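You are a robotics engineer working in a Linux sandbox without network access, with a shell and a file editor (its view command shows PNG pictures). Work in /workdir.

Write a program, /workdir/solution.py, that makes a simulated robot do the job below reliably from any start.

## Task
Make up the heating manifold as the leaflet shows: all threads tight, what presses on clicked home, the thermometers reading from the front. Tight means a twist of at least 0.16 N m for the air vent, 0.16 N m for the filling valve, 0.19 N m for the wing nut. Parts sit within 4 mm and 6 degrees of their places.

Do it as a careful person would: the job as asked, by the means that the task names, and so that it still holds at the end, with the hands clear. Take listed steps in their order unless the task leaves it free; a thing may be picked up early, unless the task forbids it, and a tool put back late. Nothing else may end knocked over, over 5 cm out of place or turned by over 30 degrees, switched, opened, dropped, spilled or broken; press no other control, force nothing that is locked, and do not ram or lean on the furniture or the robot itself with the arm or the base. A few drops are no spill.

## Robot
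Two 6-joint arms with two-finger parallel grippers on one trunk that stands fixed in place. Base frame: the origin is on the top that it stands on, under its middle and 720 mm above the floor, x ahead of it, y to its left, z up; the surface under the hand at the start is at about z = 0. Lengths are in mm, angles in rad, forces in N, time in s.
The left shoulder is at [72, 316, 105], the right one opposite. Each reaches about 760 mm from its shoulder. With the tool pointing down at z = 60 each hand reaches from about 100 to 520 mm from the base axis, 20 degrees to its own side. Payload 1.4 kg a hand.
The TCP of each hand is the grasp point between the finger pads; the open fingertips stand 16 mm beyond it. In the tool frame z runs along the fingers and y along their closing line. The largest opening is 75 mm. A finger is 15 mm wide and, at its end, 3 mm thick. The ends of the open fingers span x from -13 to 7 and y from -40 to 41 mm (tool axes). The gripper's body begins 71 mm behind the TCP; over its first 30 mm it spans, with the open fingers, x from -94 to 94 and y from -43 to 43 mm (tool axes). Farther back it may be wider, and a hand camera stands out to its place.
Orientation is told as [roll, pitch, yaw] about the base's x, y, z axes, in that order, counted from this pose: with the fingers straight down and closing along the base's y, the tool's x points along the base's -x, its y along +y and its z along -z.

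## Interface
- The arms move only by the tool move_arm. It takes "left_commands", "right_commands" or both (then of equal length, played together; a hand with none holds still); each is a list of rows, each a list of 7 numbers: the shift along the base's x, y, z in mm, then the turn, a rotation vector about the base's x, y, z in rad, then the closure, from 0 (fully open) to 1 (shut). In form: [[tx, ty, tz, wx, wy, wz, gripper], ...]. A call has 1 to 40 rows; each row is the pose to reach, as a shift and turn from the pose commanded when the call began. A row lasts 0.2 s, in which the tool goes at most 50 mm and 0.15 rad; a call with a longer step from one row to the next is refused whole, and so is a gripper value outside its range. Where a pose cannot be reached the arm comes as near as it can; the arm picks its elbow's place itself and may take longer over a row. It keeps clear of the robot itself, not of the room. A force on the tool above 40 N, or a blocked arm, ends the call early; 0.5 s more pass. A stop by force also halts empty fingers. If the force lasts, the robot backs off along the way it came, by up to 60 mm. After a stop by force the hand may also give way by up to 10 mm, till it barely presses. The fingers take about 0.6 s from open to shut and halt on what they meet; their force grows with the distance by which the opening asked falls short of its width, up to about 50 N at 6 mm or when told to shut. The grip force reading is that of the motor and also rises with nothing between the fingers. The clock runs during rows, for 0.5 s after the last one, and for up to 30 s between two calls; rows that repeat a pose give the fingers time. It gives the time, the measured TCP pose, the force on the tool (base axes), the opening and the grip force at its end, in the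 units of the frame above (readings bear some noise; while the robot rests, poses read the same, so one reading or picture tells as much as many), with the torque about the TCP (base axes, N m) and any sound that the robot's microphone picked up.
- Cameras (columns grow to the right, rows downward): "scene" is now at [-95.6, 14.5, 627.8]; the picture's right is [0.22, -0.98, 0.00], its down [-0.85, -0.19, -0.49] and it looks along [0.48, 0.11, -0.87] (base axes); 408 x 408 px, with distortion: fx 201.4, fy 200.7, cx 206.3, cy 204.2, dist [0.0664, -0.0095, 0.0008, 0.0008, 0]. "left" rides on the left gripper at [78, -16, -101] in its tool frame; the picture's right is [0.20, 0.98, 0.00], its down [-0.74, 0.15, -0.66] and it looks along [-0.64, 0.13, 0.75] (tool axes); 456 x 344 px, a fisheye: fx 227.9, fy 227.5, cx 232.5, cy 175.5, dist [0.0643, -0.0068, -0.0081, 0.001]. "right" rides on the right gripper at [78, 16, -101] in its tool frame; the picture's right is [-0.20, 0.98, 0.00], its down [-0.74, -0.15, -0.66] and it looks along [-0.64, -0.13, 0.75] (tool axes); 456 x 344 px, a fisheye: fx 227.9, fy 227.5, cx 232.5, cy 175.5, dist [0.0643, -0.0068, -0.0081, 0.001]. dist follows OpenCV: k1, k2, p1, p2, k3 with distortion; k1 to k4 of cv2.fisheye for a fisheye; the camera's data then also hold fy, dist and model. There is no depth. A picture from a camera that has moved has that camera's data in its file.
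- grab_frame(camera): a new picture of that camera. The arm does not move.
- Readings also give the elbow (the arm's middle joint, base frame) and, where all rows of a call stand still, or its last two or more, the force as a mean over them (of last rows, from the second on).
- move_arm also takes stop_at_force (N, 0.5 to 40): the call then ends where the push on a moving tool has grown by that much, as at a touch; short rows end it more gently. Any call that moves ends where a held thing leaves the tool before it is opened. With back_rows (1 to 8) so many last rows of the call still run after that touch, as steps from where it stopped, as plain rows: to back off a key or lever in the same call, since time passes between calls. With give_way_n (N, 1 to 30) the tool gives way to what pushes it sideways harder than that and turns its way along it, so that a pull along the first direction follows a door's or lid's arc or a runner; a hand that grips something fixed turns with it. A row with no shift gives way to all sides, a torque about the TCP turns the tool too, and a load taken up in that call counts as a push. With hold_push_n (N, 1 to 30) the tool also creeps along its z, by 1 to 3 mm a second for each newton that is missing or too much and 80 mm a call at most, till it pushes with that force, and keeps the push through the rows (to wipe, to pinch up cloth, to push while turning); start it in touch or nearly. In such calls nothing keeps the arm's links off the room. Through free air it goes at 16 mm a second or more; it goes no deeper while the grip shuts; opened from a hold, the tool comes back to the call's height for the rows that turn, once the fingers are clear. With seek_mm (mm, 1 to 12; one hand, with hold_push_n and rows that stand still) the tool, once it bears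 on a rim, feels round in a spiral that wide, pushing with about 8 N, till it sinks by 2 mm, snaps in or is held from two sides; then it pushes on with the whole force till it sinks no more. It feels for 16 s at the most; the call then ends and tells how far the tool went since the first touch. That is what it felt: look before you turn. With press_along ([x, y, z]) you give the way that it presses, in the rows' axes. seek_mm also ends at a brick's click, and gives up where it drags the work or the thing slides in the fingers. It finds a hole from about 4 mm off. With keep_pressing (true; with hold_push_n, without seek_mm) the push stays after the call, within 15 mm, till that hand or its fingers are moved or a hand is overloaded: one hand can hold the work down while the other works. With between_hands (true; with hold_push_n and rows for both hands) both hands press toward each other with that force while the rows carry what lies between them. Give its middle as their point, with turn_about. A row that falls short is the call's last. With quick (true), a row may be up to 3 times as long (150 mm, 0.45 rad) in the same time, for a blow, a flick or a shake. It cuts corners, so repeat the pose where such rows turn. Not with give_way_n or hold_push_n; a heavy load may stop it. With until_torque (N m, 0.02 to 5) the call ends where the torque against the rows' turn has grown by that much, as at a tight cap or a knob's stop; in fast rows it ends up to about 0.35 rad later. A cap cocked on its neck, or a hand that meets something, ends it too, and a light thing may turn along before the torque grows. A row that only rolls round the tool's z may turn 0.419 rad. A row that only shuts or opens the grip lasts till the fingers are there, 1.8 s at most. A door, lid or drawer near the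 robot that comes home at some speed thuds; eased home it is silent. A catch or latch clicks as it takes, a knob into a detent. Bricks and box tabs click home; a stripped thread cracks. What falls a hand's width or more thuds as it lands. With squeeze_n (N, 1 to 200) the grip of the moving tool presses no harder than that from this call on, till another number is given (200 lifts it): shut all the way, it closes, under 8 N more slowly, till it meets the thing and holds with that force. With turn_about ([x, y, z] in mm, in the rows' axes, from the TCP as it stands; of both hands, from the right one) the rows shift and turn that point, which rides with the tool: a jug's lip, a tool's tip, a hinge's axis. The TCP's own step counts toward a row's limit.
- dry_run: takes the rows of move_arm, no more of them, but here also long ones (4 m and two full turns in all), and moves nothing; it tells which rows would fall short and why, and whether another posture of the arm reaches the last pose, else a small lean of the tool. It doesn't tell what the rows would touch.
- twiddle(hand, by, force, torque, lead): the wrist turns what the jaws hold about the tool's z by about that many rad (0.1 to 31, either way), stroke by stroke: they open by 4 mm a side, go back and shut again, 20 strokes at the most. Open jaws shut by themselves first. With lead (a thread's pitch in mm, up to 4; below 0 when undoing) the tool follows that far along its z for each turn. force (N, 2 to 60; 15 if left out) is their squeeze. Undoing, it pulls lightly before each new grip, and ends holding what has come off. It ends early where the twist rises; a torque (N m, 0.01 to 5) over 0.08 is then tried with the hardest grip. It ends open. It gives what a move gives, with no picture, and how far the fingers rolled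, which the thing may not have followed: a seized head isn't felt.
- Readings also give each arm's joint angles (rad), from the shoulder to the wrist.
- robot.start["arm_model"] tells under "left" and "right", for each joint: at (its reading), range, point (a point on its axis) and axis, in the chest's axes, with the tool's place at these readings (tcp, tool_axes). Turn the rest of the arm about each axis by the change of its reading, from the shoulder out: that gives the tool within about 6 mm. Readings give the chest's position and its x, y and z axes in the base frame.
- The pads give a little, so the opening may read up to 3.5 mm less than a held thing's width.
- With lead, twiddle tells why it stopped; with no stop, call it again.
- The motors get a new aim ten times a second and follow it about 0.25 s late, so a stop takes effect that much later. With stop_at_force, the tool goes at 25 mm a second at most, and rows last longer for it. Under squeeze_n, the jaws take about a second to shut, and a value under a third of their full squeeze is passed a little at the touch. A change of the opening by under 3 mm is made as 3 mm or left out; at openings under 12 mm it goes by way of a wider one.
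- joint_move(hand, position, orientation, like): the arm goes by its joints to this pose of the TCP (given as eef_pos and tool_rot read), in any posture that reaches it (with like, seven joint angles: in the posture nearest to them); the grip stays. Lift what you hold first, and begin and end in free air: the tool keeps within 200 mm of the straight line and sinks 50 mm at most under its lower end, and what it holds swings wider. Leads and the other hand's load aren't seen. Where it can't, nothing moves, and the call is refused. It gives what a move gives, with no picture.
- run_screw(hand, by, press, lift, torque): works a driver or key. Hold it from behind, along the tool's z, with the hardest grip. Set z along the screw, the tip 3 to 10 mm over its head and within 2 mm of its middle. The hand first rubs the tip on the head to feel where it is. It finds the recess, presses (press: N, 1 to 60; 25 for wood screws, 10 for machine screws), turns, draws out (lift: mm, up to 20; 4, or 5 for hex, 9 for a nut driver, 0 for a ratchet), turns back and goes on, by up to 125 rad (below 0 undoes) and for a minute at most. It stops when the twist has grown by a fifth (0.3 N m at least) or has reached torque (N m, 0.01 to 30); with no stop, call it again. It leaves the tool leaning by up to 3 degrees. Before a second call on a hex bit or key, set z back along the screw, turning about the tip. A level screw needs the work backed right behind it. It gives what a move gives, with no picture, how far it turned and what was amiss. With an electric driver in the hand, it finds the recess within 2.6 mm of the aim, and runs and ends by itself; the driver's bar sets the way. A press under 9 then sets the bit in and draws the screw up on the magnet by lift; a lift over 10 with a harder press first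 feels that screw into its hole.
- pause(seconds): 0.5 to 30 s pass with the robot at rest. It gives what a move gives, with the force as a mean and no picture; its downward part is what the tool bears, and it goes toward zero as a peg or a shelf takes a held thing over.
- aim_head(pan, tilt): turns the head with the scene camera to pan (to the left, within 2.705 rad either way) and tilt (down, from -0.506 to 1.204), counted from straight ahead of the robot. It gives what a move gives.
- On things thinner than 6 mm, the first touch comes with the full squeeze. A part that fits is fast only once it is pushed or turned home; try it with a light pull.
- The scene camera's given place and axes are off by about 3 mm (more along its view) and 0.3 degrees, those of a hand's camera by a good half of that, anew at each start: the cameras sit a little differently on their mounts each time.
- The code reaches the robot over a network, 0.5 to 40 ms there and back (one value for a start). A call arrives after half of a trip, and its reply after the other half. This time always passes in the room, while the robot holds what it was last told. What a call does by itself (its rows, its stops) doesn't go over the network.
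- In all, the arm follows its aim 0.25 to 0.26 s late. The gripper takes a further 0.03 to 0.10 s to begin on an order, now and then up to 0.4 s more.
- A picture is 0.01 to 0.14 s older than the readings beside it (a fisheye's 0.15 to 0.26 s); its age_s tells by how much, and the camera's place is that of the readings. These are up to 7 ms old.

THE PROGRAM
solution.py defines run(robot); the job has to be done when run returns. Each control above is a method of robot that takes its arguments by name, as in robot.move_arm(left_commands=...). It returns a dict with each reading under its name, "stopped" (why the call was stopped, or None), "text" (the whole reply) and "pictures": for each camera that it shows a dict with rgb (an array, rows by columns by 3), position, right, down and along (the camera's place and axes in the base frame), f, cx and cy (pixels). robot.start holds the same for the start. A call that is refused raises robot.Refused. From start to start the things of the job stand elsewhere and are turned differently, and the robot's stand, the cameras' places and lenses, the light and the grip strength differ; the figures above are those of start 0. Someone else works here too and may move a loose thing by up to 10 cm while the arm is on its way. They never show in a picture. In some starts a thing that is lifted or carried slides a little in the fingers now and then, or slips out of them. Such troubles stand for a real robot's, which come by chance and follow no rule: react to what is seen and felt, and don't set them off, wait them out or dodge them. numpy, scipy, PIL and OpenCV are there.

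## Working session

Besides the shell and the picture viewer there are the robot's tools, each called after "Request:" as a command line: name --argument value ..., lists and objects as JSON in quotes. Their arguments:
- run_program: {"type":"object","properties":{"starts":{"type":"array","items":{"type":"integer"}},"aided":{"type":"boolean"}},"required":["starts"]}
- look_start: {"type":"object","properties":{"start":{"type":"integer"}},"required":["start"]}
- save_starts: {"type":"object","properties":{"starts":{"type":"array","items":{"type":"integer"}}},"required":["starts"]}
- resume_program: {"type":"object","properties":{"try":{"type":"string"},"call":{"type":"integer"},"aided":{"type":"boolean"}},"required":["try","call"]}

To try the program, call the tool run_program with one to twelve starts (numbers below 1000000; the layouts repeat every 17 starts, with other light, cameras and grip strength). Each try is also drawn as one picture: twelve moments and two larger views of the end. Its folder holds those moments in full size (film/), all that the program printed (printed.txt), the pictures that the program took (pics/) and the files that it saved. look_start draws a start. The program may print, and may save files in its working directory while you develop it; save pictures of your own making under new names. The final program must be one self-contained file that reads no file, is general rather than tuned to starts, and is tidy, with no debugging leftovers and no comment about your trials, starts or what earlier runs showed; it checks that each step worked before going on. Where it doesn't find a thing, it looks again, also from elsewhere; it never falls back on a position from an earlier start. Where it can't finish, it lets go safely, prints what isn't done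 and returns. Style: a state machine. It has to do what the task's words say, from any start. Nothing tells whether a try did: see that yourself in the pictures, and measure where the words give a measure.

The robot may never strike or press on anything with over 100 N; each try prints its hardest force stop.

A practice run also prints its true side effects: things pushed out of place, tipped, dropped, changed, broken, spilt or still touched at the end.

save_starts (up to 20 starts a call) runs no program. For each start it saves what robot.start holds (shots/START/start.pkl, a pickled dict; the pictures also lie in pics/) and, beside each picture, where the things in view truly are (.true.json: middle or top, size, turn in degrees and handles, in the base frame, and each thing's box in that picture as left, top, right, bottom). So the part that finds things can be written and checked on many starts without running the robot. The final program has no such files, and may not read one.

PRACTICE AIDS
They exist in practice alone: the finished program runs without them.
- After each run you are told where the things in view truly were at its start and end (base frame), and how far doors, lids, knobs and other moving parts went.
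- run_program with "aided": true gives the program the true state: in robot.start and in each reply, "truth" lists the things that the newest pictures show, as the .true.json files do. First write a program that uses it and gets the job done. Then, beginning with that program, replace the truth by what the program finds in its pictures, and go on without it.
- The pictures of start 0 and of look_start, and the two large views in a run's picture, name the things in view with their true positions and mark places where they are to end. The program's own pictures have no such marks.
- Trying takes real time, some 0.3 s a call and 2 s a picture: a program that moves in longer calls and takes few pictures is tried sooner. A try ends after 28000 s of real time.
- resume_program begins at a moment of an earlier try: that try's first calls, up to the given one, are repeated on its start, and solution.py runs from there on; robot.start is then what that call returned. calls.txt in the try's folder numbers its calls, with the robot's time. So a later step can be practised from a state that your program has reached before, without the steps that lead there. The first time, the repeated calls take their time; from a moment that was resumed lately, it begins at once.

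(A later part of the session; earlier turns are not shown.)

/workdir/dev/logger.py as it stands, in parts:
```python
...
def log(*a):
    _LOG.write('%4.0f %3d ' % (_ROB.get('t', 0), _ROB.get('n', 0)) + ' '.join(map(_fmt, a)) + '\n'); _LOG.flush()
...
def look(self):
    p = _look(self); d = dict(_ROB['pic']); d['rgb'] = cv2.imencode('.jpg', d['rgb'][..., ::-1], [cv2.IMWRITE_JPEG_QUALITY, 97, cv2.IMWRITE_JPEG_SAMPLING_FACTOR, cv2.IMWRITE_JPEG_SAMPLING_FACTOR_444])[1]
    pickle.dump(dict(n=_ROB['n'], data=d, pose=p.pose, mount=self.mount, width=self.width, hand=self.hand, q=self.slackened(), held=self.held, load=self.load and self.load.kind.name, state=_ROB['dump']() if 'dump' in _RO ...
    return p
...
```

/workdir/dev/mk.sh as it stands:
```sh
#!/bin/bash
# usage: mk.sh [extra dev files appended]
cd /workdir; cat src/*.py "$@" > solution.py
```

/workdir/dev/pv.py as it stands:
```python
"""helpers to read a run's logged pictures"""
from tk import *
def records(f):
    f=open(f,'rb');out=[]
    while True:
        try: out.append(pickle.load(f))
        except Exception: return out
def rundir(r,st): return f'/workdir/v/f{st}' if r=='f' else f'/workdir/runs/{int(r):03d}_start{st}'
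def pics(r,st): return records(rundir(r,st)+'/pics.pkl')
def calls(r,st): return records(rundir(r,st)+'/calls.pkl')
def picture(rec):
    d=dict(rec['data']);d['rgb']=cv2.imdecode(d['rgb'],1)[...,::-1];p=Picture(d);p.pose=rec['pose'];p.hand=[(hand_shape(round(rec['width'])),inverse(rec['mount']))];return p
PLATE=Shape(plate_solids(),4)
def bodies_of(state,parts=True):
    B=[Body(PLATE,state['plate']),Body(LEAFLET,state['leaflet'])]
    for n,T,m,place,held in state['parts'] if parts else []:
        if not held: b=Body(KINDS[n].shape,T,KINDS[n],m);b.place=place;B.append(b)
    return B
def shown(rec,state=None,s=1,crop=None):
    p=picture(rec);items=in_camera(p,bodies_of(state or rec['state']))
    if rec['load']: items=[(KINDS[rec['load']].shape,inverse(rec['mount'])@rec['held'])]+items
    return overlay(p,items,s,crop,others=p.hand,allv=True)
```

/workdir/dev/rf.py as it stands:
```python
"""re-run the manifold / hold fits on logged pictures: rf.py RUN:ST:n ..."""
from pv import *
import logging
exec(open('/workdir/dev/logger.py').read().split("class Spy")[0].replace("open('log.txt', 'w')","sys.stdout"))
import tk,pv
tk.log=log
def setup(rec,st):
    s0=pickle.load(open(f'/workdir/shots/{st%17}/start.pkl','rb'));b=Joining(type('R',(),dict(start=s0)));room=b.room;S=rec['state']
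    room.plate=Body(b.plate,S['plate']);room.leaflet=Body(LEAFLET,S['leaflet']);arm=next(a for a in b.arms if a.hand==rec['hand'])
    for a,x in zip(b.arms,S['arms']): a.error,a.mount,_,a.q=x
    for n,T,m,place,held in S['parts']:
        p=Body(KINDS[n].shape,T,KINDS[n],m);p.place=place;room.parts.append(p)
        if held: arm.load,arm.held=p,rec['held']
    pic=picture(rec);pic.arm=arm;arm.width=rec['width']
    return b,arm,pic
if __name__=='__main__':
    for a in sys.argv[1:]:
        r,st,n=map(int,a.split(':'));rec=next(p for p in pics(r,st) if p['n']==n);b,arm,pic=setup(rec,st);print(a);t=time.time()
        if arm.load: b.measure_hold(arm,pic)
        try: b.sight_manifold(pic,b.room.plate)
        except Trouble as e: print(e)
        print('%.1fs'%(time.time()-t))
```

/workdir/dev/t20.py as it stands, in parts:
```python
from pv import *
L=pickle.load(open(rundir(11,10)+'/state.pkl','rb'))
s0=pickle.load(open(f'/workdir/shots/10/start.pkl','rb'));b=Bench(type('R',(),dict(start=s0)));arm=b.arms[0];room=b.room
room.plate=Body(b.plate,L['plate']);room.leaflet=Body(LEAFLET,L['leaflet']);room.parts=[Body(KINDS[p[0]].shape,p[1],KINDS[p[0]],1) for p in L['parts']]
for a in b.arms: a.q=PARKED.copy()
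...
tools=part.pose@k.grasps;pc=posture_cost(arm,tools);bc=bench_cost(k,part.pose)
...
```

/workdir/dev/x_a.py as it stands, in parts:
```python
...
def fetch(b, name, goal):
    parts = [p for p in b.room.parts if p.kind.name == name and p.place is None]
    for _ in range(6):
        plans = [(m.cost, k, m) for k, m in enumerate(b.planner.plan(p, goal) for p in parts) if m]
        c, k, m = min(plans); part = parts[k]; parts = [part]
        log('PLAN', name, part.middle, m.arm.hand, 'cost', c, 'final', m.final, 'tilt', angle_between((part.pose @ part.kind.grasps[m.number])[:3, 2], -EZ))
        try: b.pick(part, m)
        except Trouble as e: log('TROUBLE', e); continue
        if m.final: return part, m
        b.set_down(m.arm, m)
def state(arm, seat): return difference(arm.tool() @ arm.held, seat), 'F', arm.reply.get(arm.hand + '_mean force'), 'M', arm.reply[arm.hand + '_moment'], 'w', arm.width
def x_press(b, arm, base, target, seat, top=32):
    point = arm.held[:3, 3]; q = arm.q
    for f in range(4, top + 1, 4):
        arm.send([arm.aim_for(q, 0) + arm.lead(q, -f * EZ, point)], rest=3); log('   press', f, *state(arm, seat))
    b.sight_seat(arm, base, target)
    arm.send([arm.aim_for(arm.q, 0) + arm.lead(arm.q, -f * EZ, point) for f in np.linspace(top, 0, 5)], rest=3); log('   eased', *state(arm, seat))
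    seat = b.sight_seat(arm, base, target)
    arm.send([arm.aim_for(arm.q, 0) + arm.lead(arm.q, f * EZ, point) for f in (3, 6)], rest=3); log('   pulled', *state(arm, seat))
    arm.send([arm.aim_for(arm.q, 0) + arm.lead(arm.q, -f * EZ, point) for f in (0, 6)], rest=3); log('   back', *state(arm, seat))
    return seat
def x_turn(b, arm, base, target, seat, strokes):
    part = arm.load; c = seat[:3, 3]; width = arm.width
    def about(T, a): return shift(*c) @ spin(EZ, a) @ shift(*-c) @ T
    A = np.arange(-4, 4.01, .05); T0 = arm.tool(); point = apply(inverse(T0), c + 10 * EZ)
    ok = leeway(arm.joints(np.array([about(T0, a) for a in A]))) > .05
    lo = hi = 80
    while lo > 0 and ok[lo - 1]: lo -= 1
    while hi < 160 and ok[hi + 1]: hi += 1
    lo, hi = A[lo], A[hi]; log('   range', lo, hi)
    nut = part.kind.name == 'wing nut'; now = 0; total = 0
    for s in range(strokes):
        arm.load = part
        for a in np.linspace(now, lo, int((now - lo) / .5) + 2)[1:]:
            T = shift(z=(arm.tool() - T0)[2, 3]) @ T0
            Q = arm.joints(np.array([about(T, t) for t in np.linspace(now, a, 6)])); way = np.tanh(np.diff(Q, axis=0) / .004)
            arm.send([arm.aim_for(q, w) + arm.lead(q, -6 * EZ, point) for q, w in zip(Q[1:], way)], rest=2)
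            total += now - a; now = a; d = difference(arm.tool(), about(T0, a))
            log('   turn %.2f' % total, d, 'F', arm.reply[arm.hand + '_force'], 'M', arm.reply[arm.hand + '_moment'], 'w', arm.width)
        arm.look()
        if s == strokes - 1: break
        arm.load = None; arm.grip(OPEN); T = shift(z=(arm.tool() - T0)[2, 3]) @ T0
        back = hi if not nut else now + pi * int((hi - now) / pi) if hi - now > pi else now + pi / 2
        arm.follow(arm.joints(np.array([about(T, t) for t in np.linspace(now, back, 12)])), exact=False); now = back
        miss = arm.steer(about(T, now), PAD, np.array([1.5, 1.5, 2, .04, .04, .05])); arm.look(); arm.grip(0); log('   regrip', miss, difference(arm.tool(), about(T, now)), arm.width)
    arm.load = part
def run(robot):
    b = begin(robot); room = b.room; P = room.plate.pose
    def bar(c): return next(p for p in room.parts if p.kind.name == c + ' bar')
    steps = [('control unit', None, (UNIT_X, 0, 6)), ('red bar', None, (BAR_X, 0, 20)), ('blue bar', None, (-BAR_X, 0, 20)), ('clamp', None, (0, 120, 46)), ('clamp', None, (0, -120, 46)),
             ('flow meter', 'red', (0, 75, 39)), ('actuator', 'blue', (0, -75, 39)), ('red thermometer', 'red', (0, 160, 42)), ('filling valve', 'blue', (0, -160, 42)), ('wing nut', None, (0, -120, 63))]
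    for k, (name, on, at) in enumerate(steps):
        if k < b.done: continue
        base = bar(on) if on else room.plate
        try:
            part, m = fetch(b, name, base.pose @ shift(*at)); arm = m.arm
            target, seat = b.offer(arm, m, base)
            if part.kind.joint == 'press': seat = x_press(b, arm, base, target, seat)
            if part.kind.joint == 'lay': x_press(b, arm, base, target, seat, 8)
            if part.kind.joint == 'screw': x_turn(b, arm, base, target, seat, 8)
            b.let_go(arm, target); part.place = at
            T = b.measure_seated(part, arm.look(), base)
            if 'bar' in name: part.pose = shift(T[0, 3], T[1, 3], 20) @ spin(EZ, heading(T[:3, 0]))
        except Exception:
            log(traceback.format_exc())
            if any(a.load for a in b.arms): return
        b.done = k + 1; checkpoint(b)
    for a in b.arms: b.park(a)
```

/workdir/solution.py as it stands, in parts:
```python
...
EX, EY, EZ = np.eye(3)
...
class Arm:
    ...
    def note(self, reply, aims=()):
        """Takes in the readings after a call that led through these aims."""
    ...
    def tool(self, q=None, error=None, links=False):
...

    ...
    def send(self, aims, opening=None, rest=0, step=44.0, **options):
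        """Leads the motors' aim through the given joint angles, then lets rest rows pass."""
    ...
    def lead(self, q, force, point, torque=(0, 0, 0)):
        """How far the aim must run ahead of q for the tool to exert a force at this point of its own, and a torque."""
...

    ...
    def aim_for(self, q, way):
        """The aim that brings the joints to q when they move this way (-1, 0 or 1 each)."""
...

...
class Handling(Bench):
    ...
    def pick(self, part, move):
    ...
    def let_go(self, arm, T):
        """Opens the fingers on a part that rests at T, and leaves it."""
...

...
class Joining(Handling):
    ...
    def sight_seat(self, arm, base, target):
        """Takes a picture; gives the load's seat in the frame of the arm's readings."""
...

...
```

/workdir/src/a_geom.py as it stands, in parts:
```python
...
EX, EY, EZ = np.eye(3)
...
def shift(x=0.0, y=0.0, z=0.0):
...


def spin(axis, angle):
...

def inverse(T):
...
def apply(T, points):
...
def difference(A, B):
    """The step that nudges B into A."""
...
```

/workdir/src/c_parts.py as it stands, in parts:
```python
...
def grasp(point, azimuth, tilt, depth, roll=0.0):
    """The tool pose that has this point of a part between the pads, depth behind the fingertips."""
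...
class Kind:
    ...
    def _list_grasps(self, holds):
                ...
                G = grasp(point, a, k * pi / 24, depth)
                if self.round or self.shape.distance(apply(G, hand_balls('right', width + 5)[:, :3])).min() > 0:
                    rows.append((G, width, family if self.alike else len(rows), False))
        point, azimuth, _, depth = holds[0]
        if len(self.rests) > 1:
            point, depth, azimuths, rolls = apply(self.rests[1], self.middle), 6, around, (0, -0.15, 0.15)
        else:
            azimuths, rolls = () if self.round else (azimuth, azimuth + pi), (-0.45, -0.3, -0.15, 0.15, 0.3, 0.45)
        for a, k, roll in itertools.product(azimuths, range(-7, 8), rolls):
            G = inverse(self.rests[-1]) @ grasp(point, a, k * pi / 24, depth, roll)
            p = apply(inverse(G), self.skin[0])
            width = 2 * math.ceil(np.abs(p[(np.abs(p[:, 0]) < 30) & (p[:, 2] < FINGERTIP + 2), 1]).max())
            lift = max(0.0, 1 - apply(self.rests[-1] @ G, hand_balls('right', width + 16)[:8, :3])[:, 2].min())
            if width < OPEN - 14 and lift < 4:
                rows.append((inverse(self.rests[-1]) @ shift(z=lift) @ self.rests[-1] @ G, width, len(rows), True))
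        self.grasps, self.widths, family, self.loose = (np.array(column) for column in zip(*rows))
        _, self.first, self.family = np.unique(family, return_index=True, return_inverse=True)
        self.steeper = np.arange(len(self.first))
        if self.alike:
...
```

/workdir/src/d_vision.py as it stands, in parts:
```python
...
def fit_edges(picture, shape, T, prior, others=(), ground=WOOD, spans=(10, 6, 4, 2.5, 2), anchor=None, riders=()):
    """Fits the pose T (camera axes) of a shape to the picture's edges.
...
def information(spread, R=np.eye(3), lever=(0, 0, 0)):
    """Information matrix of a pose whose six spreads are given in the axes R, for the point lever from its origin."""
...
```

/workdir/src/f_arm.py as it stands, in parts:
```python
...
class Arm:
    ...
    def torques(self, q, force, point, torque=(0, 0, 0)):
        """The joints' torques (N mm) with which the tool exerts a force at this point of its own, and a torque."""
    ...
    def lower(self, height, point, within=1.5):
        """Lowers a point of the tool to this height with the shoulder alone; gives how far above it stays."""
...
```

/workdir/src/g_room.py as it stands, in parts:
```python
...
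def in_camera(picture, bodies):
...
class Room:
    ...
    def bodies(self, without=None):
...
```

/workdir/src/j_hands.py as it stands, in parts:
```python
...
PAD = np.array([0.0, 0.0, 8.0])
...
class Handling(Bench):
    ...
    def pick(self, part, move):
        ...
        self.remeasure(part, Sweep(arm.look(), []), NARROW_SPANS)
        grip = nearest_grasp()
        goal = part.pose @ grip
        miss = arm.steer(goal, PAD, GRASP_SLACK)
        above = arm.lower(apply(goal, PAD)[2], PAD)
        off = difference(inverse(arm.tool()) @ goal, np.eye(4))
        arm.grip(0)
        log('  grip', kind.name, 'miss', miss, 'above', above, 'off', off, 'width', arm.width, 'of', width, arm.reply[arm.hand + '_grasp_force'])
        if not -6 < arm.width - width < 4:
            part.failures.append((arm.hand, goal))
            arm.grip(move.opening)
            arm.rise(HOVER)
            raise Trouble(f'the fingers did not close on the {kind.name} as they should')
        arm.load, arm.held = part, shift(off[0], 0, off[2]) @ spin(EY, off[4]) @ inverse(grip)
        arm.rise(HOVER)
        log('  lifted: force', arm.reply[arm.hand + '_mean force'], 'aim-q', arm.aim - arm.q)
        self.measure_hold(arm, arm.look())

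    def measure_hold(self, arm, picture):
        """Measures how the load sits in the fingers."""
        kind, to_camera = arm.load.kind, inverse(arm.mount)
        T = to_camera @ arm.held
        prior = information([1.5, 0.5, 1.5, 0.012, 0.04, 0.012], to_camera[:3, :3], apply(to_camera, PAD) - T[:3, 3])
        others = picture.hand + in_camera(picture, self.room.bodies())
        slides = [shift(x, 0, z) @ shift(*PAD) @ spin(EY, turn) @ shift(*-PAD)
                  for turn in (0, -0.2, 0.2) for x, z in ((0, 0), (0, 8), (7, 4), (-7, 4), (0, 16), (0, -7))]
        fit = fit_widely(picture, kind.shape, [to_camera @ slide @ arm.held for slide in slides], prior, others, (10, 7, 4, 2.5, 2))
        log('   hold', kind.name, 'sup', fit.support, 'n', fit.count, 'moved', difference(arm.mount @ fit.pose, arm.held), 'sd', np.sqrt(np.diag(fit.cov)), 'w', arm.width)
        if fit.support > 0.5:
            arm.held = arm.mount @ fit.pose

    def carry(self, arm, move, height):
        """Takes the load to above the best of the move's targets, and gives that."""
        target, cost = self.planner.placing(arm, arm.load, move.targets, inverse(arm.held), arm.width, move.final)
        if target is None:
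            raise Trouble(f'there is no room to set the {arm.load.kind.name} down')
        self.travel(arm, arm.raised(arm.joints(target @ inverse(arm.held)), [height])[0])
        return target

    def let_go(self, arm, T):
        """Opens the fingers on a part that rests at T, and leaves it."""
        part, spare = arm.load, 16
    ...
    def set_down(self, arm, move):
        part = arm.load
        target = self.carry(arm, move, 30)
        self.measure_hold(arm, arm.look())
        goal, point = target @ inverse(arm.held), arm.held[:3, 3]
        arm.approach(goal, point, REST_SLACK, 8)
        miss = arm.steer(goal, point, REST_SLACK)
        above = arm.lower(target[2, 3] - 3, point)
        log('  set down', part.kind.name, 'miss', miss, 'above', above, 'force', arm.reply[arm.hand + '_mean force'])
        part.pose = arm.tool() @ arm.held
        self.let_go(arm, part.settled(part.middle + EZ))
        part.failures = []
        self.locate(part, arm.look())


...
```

```bash
cd /workdir && export OMP_NUM_THREADS=1 && python3 - <<'EOF'
p='src/c_parts.py';s=open(p).read()
s=s.replace('''        for a, k, roll in itertools.product(azimuths, range(-7, 8), rolls):
            G = inverse(self.rests[-1]) @ grasp(point, a, k * pi / 24, depth, roll)
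''','''        for a, tilt, roll in itertools.product(azimuths, 0.855 * np.sin(np.linspace(-1.4, 1.4, 15)), rolls):
            G = inverse(self.rests[-1]) @ grasp(point, a, tilt, depth, roll)
''')
open(p,'w').write(s)
EOF
cd dev; python3 t20.py; python3 p1.py 11:10 | grep nut
```

```text
486 True 40 tilt 49 pc 1.4 bc 5.0 [-0.361  1.242  0.483  0.595  1.865  0.391] [ 4.053  5.77  18.792 19.   ] [0.183 0.183 0.183 0.183]
527 True 42 tilt 48 pc 1.7 bc 5.7 [-0.363  1.265  0.444  0.609  1.816  0.216] [ 5.773  8.854 17.672 19.   ] [0.144 0.144 0.144 0.144]
566 True 46 tilt 48 pc 1.0 bc 5.7 [-0.409  1.188  0.602  0.502  1.589  0.007] [ 5.771  7.351 19.    19.   ] [0.302 0.302 0.302 0.302]
567 True 46 tilt 49 pc 1.1 bc inf [-0.363  1.219  0.548  0.532  1.773  0.039] [ 2.347  9.062 18.207 19.   ] [0.248 0.248 0.248 0.248]
605 True 46 tilt 48 pc 1.4 bc 5.7 [-0.454  1.246  0.481  0.587  1.362 -0.201] [ 5.774  7.234 19.    19.   ] [0.181 0.181 0.181 0.181]
606 True 46 tilt 49 pc 0.9 bc inf [-0.41   1.164  0.658  0.46   1.542 -0.167] [ 2.344  9.19  17.898 19.   ] [0.358 0.358 0.358 0.358]
608 True 46 tilt 46 pc 2.3 bc inf [-0.407  1.286  0.39   0.651  1.552 -0.173] [ 2.827  9.394 17.795 19.   ] [0.09 0.09 0.09 0.09]
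644 True 46 tilt 49 pc 1.2 bc inf [-0.456  1.221  0.538  0.556  1.313 -0.376] [ 2.347  7.701 17.622 19.   ] [0.238 0.238 0.238 0.238]
wing nut (676,-569) | r 23.5 t48>48L (305,-500) | r 6.1 t45>45 (305,-500) | r 0.0 t0>0 2s
wing nut (757,203) FAIL 0s
```

```bash
cd /workdir && export OMP_NUM_THREADS=1 && python3 - <<'EOF'
p='src/j_hands.py';s=open(p).read()
a=s.index("    def measure_hold");b=s.index("    def carry")
s=s[:a]+'''    def measure_hold(self, arm, picture):
        """Measures how the load sits in the fingers, allowing that it has slid; says whether it was made out."""
        kind, to_camera = arm.load.kind, inverse(arm.mount)
        others = picture.hand + in_camera(picture, self.room.bodies())

        def fitted(T, give, spans):
            lever = apply(to_camera, PAD) - T[:3, 3]
            prior = information([give, 0.5, give, 0.012, give / 35, 0.012], to_camera[:3, :3], lever)
            return fit_edges(picture, kind.shape, T, prior, others, spans=spans)

        fit = fitted(to_camera @ arm.held, 1.5, (10, 7, 4, 2.5, 2))
        if fit.support < 0.65:
            slides = [shift(x, 0, z) @ shift(*PAD) @ spin(EY, turn) @ shift(*-PAD)
                      for turn in (0, -0.3, 0.3) for x in (0, -8, 8) for z in (-6, 0, 7, 14, 21, 28)]
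            fits = sorted((fitted(to_camera @ slide @ arm.held, 6, (14, 9, 5)) for slide in slides), key=lambda f: -f.count)
            fits = [fit] + [fitted(f.pose, 3, (7, 4, 2.5, 2)) for f in fits[:6]]
            fit = max(fits, key=lambda f: f.support ** 2 * f.count * (1.3 if f is fit else 1))
        log('   hold', kind.name, 'sup', fit.support, 'n', fit.count, 'moved', difference(arm.mount @ fit.pose, arm.held), 'sd', np.sqrt(np.diag(fit.cov)), 'w', arm.width)
        if fit.support > 0.5:
            arm.held = arm.mount @ fit.pose
        return fit.support > 0.5

'''+s[b:]
s=s.replace('''        above = arm.lower(target[2, 3] - 3, point)
''','''        above = arm.lower(target[2, 3] - apply(target, part.kind.shape.corners)[:, 2].min() - 3, point)
''')
s=s.replace("        if not -6 < arm.width - width < 4:","        if not (4 if kind.loose[move.number] else width - 6) < arm.width < width + 4:")
open(p,'w').write(s)
EOF
cd dev; python3 rf.py 12:0:125 12:0:130 12:0:139 12:6:119 2>&1 | grep -v manifold; cd ..; dev/mk.sh dev/logger.py dev/x_a.py; (timeout 560 python3 dev/fake.py 0 2>&1 | tail -30); tail -5 v/f0/log.txt | cut -c1-200; grep -c . v/f0/log.txt; grep -n "Error\|TROUBLE" v/f0/log.txt | head
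```

```text
12:0:125
   0   0    hold control unit sup 0.949 n 235 moved [12.1 0.3 27.6|-0.004 0.031 0.015] sd [0.188 0.079 0.195 0.003 0.004 0.005] w 43
1.4s
12:0:130
   0   0    hold control unit sup 0.922 n 224 moved [14.5 -0.4 26.3|0.015 0.119 0.006] sd [0.18 0.107 0.194 0.003 0.003 0.005] w 43
1.9s
12:0:139
   0   0    hold control unit sup 0.938 n 232 moved [12.4 -0.3 27.1|0.014 0.049 0.006] sd [0.2 0.1 0.2|0.003 0.004 0.005] w 43
1.9s
12:6:119
   0   0    hold control unit sup 0.683 n 61.5 moved [0.4 0.0 -0.7|-0.002 0.000 -0.001] sd [0.3 0.4 0.3|0.010 0.007 0.006] w 43.6
1.0s
t 261.46450409999625
true right [ 0.001 -0.001  0.008  0.003 -0.011  0.011  0.754 -0.793 -2.463  0.001 -0.021  0.003  0.008  0.013  0.005] [  79.49    17.154 -102.161]
true left [-0.017 -0.002 -0.015 -0.022 -0.011 -0.009  0.754 -0.793 -2.463  0.001 -0.021  0.003  0.008  0.013  0.005] [  78.805  -14.165 -101.093]
    aims += [self.aim_for(last, 0.8 * way)] * (exact and (way != before).any()) + [self.aim_for(q, way)]
            ~~~~~~~~~~~~~~~~~~~~~~~~~~~~~~~~^~~~~~~~~~~~~~~~~~~~~~~~~~~~~~~~~~~
TypeError: can't multiply sequence by non-int of type 'numpy.bool'

 257 145 checkpoint 145
201
21:TypeError: can't multiply sequence by non-int of type 'numpy.bool'
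42:TypeError: can't multiply sequence by non-int of type 'numpy.bool'
63:TypeError: can't multiply sequence by non-int of type 'numpy.bool'
86:TypeError: can't multiply sequence by non-int of type 'numpy.bool'
109:TypeError: can't multiply sequence by non-int of type 'numpy.bool'
132:TypeError: can't multiply sequence by non-int of type 'numpy.bool'
154:TypeError: can't multiply sequence by non-int of type 'numpy.bool'
176:TypeError: can't multiply sequence by non-int of type 'numpy.bool'
186:ValueError: min() iterable argument is empty
209:TypeError: can't multiply sequence by non-int of type 'numpy.bool'
```

```bash
cd /workdir && export OMP_NUM_THREADS=1 && sed -i 's/ \* (exact and (way != before).any()) + / * int(exact and (way != before).any()) + /' src/f_arm.py && dev/mk.sh dev/logger.py dev/x_a.py; (timeout 570 python3 dev/fake.py 0 2>&1 | grep -v "into\|^true" | tail -40); grep -n "Error\|TROUBLE\|Trouble" v/f0/log.txt | head
```

```text
   FAKE: took control unit off 0.8
t 229.6432686099978
46:    raise Trouble('the manifold cannot be made out')
47:<run_path>.Trouble: the manifold cannot be made out
```

```bash
cd /workdir && export OMP_NUM_THREADS=1 && cut -c1-190 v/f0/log.txt | head -40; cd dev; python3 - <<'EOF'
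from pv import *
print([p['n'] for p in pics('f',0)][-6:])
EOF
```

```text
 190 108 missing ['blue thermometer', 'air vent', 'filling valve']
 190 108 checkpoint 108
 190 108 PLAN control unit [576 375 16.5] left cost 1.11 final True tilt 0.393
 197 111    remeasure control unit merit 0.944 sup 1 n 271 moved [-0.2 0.0 0.6|0.003 -0.001 0.003]
 200 113    remeasure control unit merit 0.946 sup 1 n 225 moved [0.1 -0.4 -0.2|-0.001 0.000 -0.000]
 202 114      jog [0 0 0 -7.44 0 0] [-0.2 0.6 -1.3|-6.232 -0.604 -0.525]
 203 115   grip control unit miss [-0.0 0.7 0.0|0.003 -0.000 0.003] above 0.805 off [0.3 0.7 0.7|-0.004 0.001 -0.001] width 42.5 of 44 20
 205 116   lifted: force [-0.034 0.022 0.329] aim-q [0.002 -0.005 -0.008 0.017 -0.001 -0.002]
 205 117    hold control unit sup 0.993 n 170 moved [-0.031 -0.013 0.041 -0.003 0 -0] sd [0.118 0.065 0.143 0.002 0.002 0.003] w 42.5
 210 120    hold control unit sup 0.992 n 166 moved [0.005 0.019 -0.012 -0.001 0 -0] sd [0.1 0.1 0.2|0.002 0.003 0.003] w 42.5
 210 120    manifold sup 0.994 n 359 off [-0.2 0.5 -0.8|0.002 0.002 0.001]
 210 120    SEEN part-seat [-0.1 -1.1 26.2|-0.024 -0.031 -0.001]
 212 122    hold control unit sup 0.984 n 165 moved [-0.006 0.006 0.005 -0 -0 -0] sd [0.137 0.074 0.189 0.002 0.003 0.003] w 42.5
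 212 122    manifold sup 0.989 n 338 off [0.3 1.2 -0.8|0.002 0.002 0.002]
 212 122    SEEN part-seat [0.4 -1.0 14.2|-0.016 -0.017 -0.000]
 214 123      jog [0 0 0 0 3.52 0] [0.1 -12.5 0.7|-0.473 0.345 0.128]
 215 124      jog [0 0 0 0 3.07 -4.13] [-0.1 -8.2 -3.0|2.224 -0.089 -0.612]
 217 125      jog [0 0 0 0 3.29 0] [0.0 -11.6 3.3|-2.600 3.063 0.193]
 217 125   steered [0.6 -0.2 0.0|0.006 0.004 -0.000]
 219 126      lower 32 -> -4.39
 219 126   lowered [-2.7 1.3 -6.4|0.004 0.018 0.001] force [0.347 -0.116 -0.091]
 219 127    hold control unit sup 0.964 n 136 moved [-0.025 0.051 -0.012 -0.002 -0.001 0.001] sd [0.2 0.1 0.3|0.003 0.003 0.005] w 42.5
 219 127    manifold sup 1 n 312 off [0.4 1.2 -0.8|0.001 0.001 0.002]
 219 127    SEEN part-seat [-2.7 1.3 -6.4|0.003 0.017 0.000]
 221 128    press 4 [-2.8 1.4 -6.8|0.004 0.018 0.001] F [-0.099 0.01 -0.043] M [0 0 0] w 42.5
 222 129    press 8 [-5.1 2.6 -18.8|0.014 0.039 0.001] F [-0.042 0.109 -0.058] M [0 0 0] w 42.5
 223 130    press 12 [-10.9 8.9 -37.4|0.047 0.075 0.003] F [-0.095 -0.112 -0.108] M [0 0 0] w 42.5
 224 131    press 16 [-18.7 12.9 -54.8|0.067 0.114 0.004] F [-0.529 0.251 0.038] M [0 0 0] w 42.5
 226 132    press 20 [-25.1 18.7 -70.1|0.095 0.146 0.004] F [0.189 -0.402 -0.058] M [0 0 0] w 42.5
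 227 133    press 24 [-33.2 23.5 -86.0|0.117 0.184 0.005] F [0.395 0.193 0.274] M [0 0 0] w 42.5
 228 134    press 28 [-41.5 31.2 -101.3|0.151 0.218 0.005] F [-0.264 0.079 -0.216] M [0 0 0] w 42.5
 230 135    press 32 [-49.9 36.2 -116.2|0.173 0.252 0.004] F [-0.036 -0.013 -0.128] M [0 0 0] w 42.5
 230 136    hold control unit sup 0.99 n 170 moved [0.021 -0.053 0.022 0.002 0.001 -0.001] sd [0.118 0.065 0.142 0.002 0.002 0.003] w 42.5
 230 136    manifold sup 0 n 0 off [0 0 -0 -0 0 0]
 230 136 Traceback (most recent call last):
  File "/workdir/solution.py", line 2007, in run
    if part.kind.joint == 'press': seat = x_press(b, arm, base, target, seat)
                                          ~~~~~~~^^^^^^^^^^^^^^^^^^^^^^^^^^^^
  File "/workdir/solution.py", line 1965, in x_press
    b.sight_seat(arm, base, target)
[113, 117, 120, 122, 127, 136]
```

```bash
cd /workdir && python3 - <<'EOF'
p='dev/x_a.py';s=open(p).read()
a=s.index("def x_press");b=s.index("def x_turn")
s=s[:a]+'''def x_press(b, arm, base, target, seat, top=32):
    point = arm.held[:3, 3]; q = arm.q
    for f in range(4, top + 1, 4):
        snd = arm.send([arm.aim_for(q, 0) + arm.lead(q, -f * EZ, point)], rest=3); log('   press', f, *state(arm, seat))
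        if 'heard' in snd: break
    b.sight_seat(arm, base, target)
    q = arm.q - FLEX * arm.torques(arm.q, -f * EZ, point)
    arm.send([arm.aim_for(q, 0) + arm.lead(q, -g * EZ, point) for g in np.linspace(f, 0, 5)], rest=3); log('   eased', *state(arm, seat))
    seat = b.sight_seat(arm, base, target)
    return seat
def x_twiddle(b, arm, base, target, seat):
    for k in range(3):
        o = b.robot.twiddle(hand=arm.hand, by=12, force=20, torque=0.25, lead=1.5); arm.note(o); arm.aim = arm.aim_for(arm.q, 0); arm.opening = o[arm.hand + '_width']
        log('   twiddle', *state(arm, seat)); load = arm.load; arm.load = None; arm.look(); arm.load = load
        if o['stopped']: break
    arm.adrift = True
'''+s[b:]
s=s.replace("('wing nut', None, (0, -120, 63))]","('wing nut', None, (0, -120, 63)), ('air vent', 'red', (0, -160, 42))]")
s=s.replace("            if part.kind.joint == 'screw': x_turn(b, arm, base, target, seat, 8)\n","""            if name == 'air vent' and arm.tool()[2, 2] < -0.985: x_twiddle(b, arm, base, target, seat)
            elif part.kind.joint == 'screw': x_turn(b, arm, base, target, seat, 7)
""")
s=s.replace("""            if any(a.load for a in b.arms): return
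""","""            for a in b.arms:
                if a.load: b.let_go(a, a.tool() @ a.held)
""")
s=s.replace("        try: b.pick(part, m)\n","        try: b.pick(part, m); part.pose = m.arm.tool() @ m.arm.held\n")
open(p,'w').write(s)
EOF
dev/mk.sh dev/logger.py dev/x_a.py; python3 -c "import ast;ast.parse(open('solution.py').read())"
```

```text
(no output)
```

Request:
run_program --starts '[2,4,6,1]'

```text
start 2: the program ran to its end; ended at 720 s after 432 calls; force stops 0; side effects: none; picture: runs/013_start2/film.png
truly, at the start (base frame, mm): red-ended bar middle [213.0, 182.0, 26.0], turned -90.0 degrees; blue-ended bar middle [178.0, -228.0, 26.0], turned 90.0 degrees; clamp middle [495.0, -423.0, 9.0], turned -93.0 degrees; clamp middle [239.0, -525.0, 9.0], turned 97.0 degrees; control unit middle [523.0, 273.0, 17.0], turned 165.0 degrees; wing nut middle [432.0, -369.0, 9.0], turned -11.0 degrees; wing nut middle [301.0, -413.0, 9.0], turned -28.0 degrees; flow meter middle [419.0, 183.0, 28.0], turned -86.0 degrees; flow meter middle [357.0, 187.0, 28.0], turned -102.0 degrees; flow meter middle [326.0, 282.0, 28.0], turned -120.0 degrees; flow meter middle [403.0, 361.0, 28.0], turned -79.0 degrees; actuator middle [480.0, -486.0, 20.0], turned 157.0 degrees; actuator middle [300.0, -266.0, 20.0], turned -108.0 degrees; actuator middle [424.0, -269.0, 20.0], turned -122.0 degrees; actuator middle [561.0, -513.0, 20.0], turned 169.0 degrees; red thermometer middle [477.0, 152.0, 13.0], turned -78.0 degrees
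truly, at the end (base frame, mm): red-ended bar middle [446.0, -40.0, 45.0], turned -90.0 degrees; blue-ended bar middle [177.0, -228.0, 26.0], turned 91.0 degrees; clamp middle [400.0, 70.0, 53.0], turned -90.0 degrees; clamp middle [400.0, -170.0, 53.0], turned 90.0 degrees; control unit middle [514.0, -50.0, 21.0], turned 90.0 degrees; wing nut middle [432.0, -369.0, 9.0], turned -11.0 degrees; wing nut middle [301.0, -413.0, 9.0], turned -28.0 degrees; flow meter middle [458.0, 69.0, 73.0], turned -180.0 degrees; flow meter middle [357.0, 187.0, 28.0], turned -102.0 degrees; flow meter middle [326.0, 282.0, 28.0], turned -120.0 degrees; flow meter middle [403.0, 361.0, 28.0], turned -79.0 degrees; actuator middle [480.0, -486.0, 20.0], turned 157.0 degrees; actuator middle [168.0, -144.0, 64.0], turned -168.0 degrees; actuator middle [424.0, -269.0, 20.0], turned -122.0 degrees; actuator middle [561.0, -513.0, 20.0], turned 169.0 degrees; red thermometer middle [477.0, 153.0, 13.0], turned -79.0 degrees

start 4: the program ran to its end; ended at 854 s after 467 calls; force stops 0; side effects: none; picture: runs/013_start4/film.png
truly, at the start (base frame, mm): red-ended bar middle [239.0, 96.0, 26.0], turned 85.0 degrees; blue-ended bar middle [199.0, -474.0, 26.0], turned -170.0 degrees; clamp middle [443.0, -460.0, 9.0], turned -171.0 degrees; clamp middle [568.0, -473.0, 9.0], turned -139.0 degrees; control unit middle [595.0, 213.0, 17.0], turned -107.0 degrees; wing nut middle [586.0, -575.0, 9.0], turned -124.0 degrees; flow meter middle [331.0, 72.0, 12.0], turned 76.0 degrees; flow meter middle [330.0, 149.0, 28.0], turned -106.0 degrees; flow meter middle [373.0, 240.0, 28.0], turned -120.0 degrees; flow meter middle [329.0, 333.0, 12.0],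 turned 19.0 degrees; actuator middle [159.0, -272.0, 20.0], turned 46.0 degrees; actuator middle [379.0, -655.0, 20.0], turned 14.0 degrees; actuator middle [536.0, -346.0, 20.0], turned 71.0 degrees; actuator middle [247.0, -607.0, 20.0], turned 91.0 degrees; red thermometer middle [450.0, 54.0, 13.0], turned -79.0 degrees; blue thermometer middle [434.0, 145.0, 13.0], turned -98.0 degrees
truly, at the end (base frame, mm): red-ended bar middle [446.0, -139.0, 48.0], turned -90.0 degrees; blue-ended bar middle [337.0, -142.0, 45.0], turned -90.0 degrees; clamp middle [400.0, -31.0, 59.0], turned -91.0 degrees; clamp middle [399.0, -270.0, 56.0], turned -90.0 degrees; control unit middle [179.0, -154.0, 17.0], turned 150.0 degrees; wing nut middle [586.0, -575.0, 9.0], turned -124.0 degrees; wing nut middle [466.0, -627.0, 9.0], turned -146.0 degrees; flow meter middle [322.0, 75.0, 13.0], turned 151.0 degrees; flow meter middle [330.0, 149.0, 28.0], turned -106.0 degrees; flow meter middle [373.0, 240.0, 28.0], turned -120.0 degrees; flow meter middle [327.0, 342.0, 13.0], turned 94.0 degrees; actuator middle [159.0, -272.0, 20.0], turned 46.0 degrees; actuator middle [379.0, -655.0, 20.0], turned 14.0 degrees; actuator middle [536.0, -346.0, 20.0], turned 71.0 degrees; actuator middle [345.0, -226.0, 83.0], turned -173.0 degrees; red thermometer middle [450.0, 54.0, 13.0], turned -80.0 degrees

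start 6: the program ran to its end; ended at 683 s after 392 calls; force stops 0; side effects: none; picture: runs/013_start6/film.png
truly, at the start (base frame, mm): red-ended bar middle [223.0, 170.0, 26.0], turned 82.0 degrees; blue-ended bar middle [213.0, -277.0, 26.0], turned -101.0 degrees; clamp middle [579.0, -350.0, 9.0], turned -33.0 degrees; clamp middle [384.0, -467.0, 9.0], turned -94.0 degrees; control unit middle [524.0, 174.0, 17.0], turned 116.0 degrees; wing nut middle [486.0, -529.0, 9.0], turned 68.0 degrees; wing nut middle [602.0, -463.0, 9.0], turned -60.0 degrees; flow meter middle [348.0, 146.0, 28.0], turned -90.0 degrees; flow meter middle [383.0, 221.0, 28.0], turned -117.0 degrees; flow meter middle [441.0, 228.0, 28.0], turned -114.0 degrees; flow meter middle [426.0, 386.0, 12.0], turned -54.0 degrees; actuator middle [442.0, -315.0, 20.0], turned 82.0 degrees; actuator middle [334.0, -318.0, 20.0], turned -92.0 degrees; actuator middle [469.0, -403.0, 20.0], turned 111.0 degrees; actuator middle [365.0, -410.0, 20.0], turned -168.0 degrees; red thermometer middle [410.0, 157.0, 13.0], turned -81.0 degrees
truly, at the end (base frame, mm): red-ended bar middle [447.0, -43.0, 45.0], turned -90.0 degrees; blue-ended bar middle [337.0, -44.0, 58.0], turned -90.0 degrees; clamp middle [402.0, 73.0, 78.0], turned -87.0 degrees; clamp middle [381.0, -462.0, 9.0], turned -94.0 degrees; control unit middle [514.0, -50.0, 21.0], turned 90.0 degrees; wing nut middle [425.0, -526.0, 12.0], turned -148.0 degrees; wing nut middle [602.0, -463.0, 9.0], turned -60.0 degrees; flow meter middle [348.0, 147.0, 29.0], turned -90.0 degrees; flow meter middle [383.0, 221.0, 28.0], turned -117.0 degrees; flow meter middle [441.0, 228.0, 28.0], turned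 -114.0 degrees; flow meter middle [426.0, 386.0, 12.0], turned -54.0 degrees; actuator middle [442.0, -315.0, 20.0], turned 82.0 degrees; actuator middle [334.0, -318.0, 20.0], turned -92.0 degrees; actuator middle [530.0, -423.0, 25.0], turned 18.0 degrees; actuator middle [365.0, -410.0, 20.0], turned -168.0 degrees; red thermometer middle [456.0, 111.0, 82.0], turned -81.0 degrees

start 1: the program ran to its end; ended at 694 s after 387 calls; force stops 0; side effects: none; picture: runs/013_start1/film.png
truly, at the start (base frame, mm): red-ended bar middle [199.0, 191.0, 26.0], turned -84.0 degrees; blue-ended bar middle [167.0, -303.0, 26.0], turned -90.0 degrees; clamp middle [402.0, -315.0, 9.0], turned 14.0 degrees; clamp middle [534.0, -320.0, 9.0], turned -149.0 degrees; control unit middle [472.0, 420.0, 17.0], turned 51.0 degrees; wing nut middle [392.0, -484.0, 9.0], turned -39.0 degrees; wing nut middle [510.0, -559.0, 9.0], turned -44.0 degrees; flow meter middle [315.0, 196.0, 28.0], turned -117.0 degrees; flow meter middle [361.0, 249.0, 12.0], turned 3.0 degrees; flow meter middle [343.0, 305.0, 28.0], turned -98.0 degrees; flow meter middle [366.0, 375.0, 28.0], turned -80.0 degrees; actuator middle [246.0, -71.0, 20.0], turned -14.0 degrees; actuator middle [259.0, -228.0, 20.0], turned -67.0 degrees; actuator middle [324.0, -413.0, 25.0], turned -120.0 degrees; actuator middle [235.0, -410.0, 20.0], turned 88.0 degrees; red thermometer middle [412.0, 178.0, 13.0], turned -75.0 degrees
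truly, at the end (base frame, mm): red-ended bar middle [446.0, -39.0, 45.0], turned -90.0 degrees; blue-ended bar middle [167.0, -303.0, 26.0], turned -90.0 degrees; clamp middle [401.0, 71.0, 59.0], turned -84.0 degrees; clamp middle [400.0, -170.0, 53.0], turned -90.0 degrees; control unit middle [514.0, -50.0, 21.0], turned -90.0 degrees; wing nut middle [392.0, -484.0, 9.0], turned -39.0 degrees; wing nut middle [510.0, -559.0, 9.0], turned -44.0 degrees; flow meter middle [317.0, 194.0, 28.0], turned -119.0 degrees; flow meter middle [361.0, 258.0, 13.0], turned 78.0 degrees; flow meter middle [343.0, 305.0, 28.0], turned -98.0 degrees; flow meter middle [366.0, 375.0, 28.0], turned -80.0 degrees; actuator middle [246.0, -71.0, 20.0], turned -14.0 degrees; actuator middle [259.0, -228.0, 20.0], turned -67.0 degrees; actuator middle [175.0, -387.0, 65.0], turned -32.0 degrees; actuator middle [235.0, -410.0, 20.0], turned 88.0 degrees; red thermometer middle [455.0, 116.0, 81.0], turned -74.0 degrees
```

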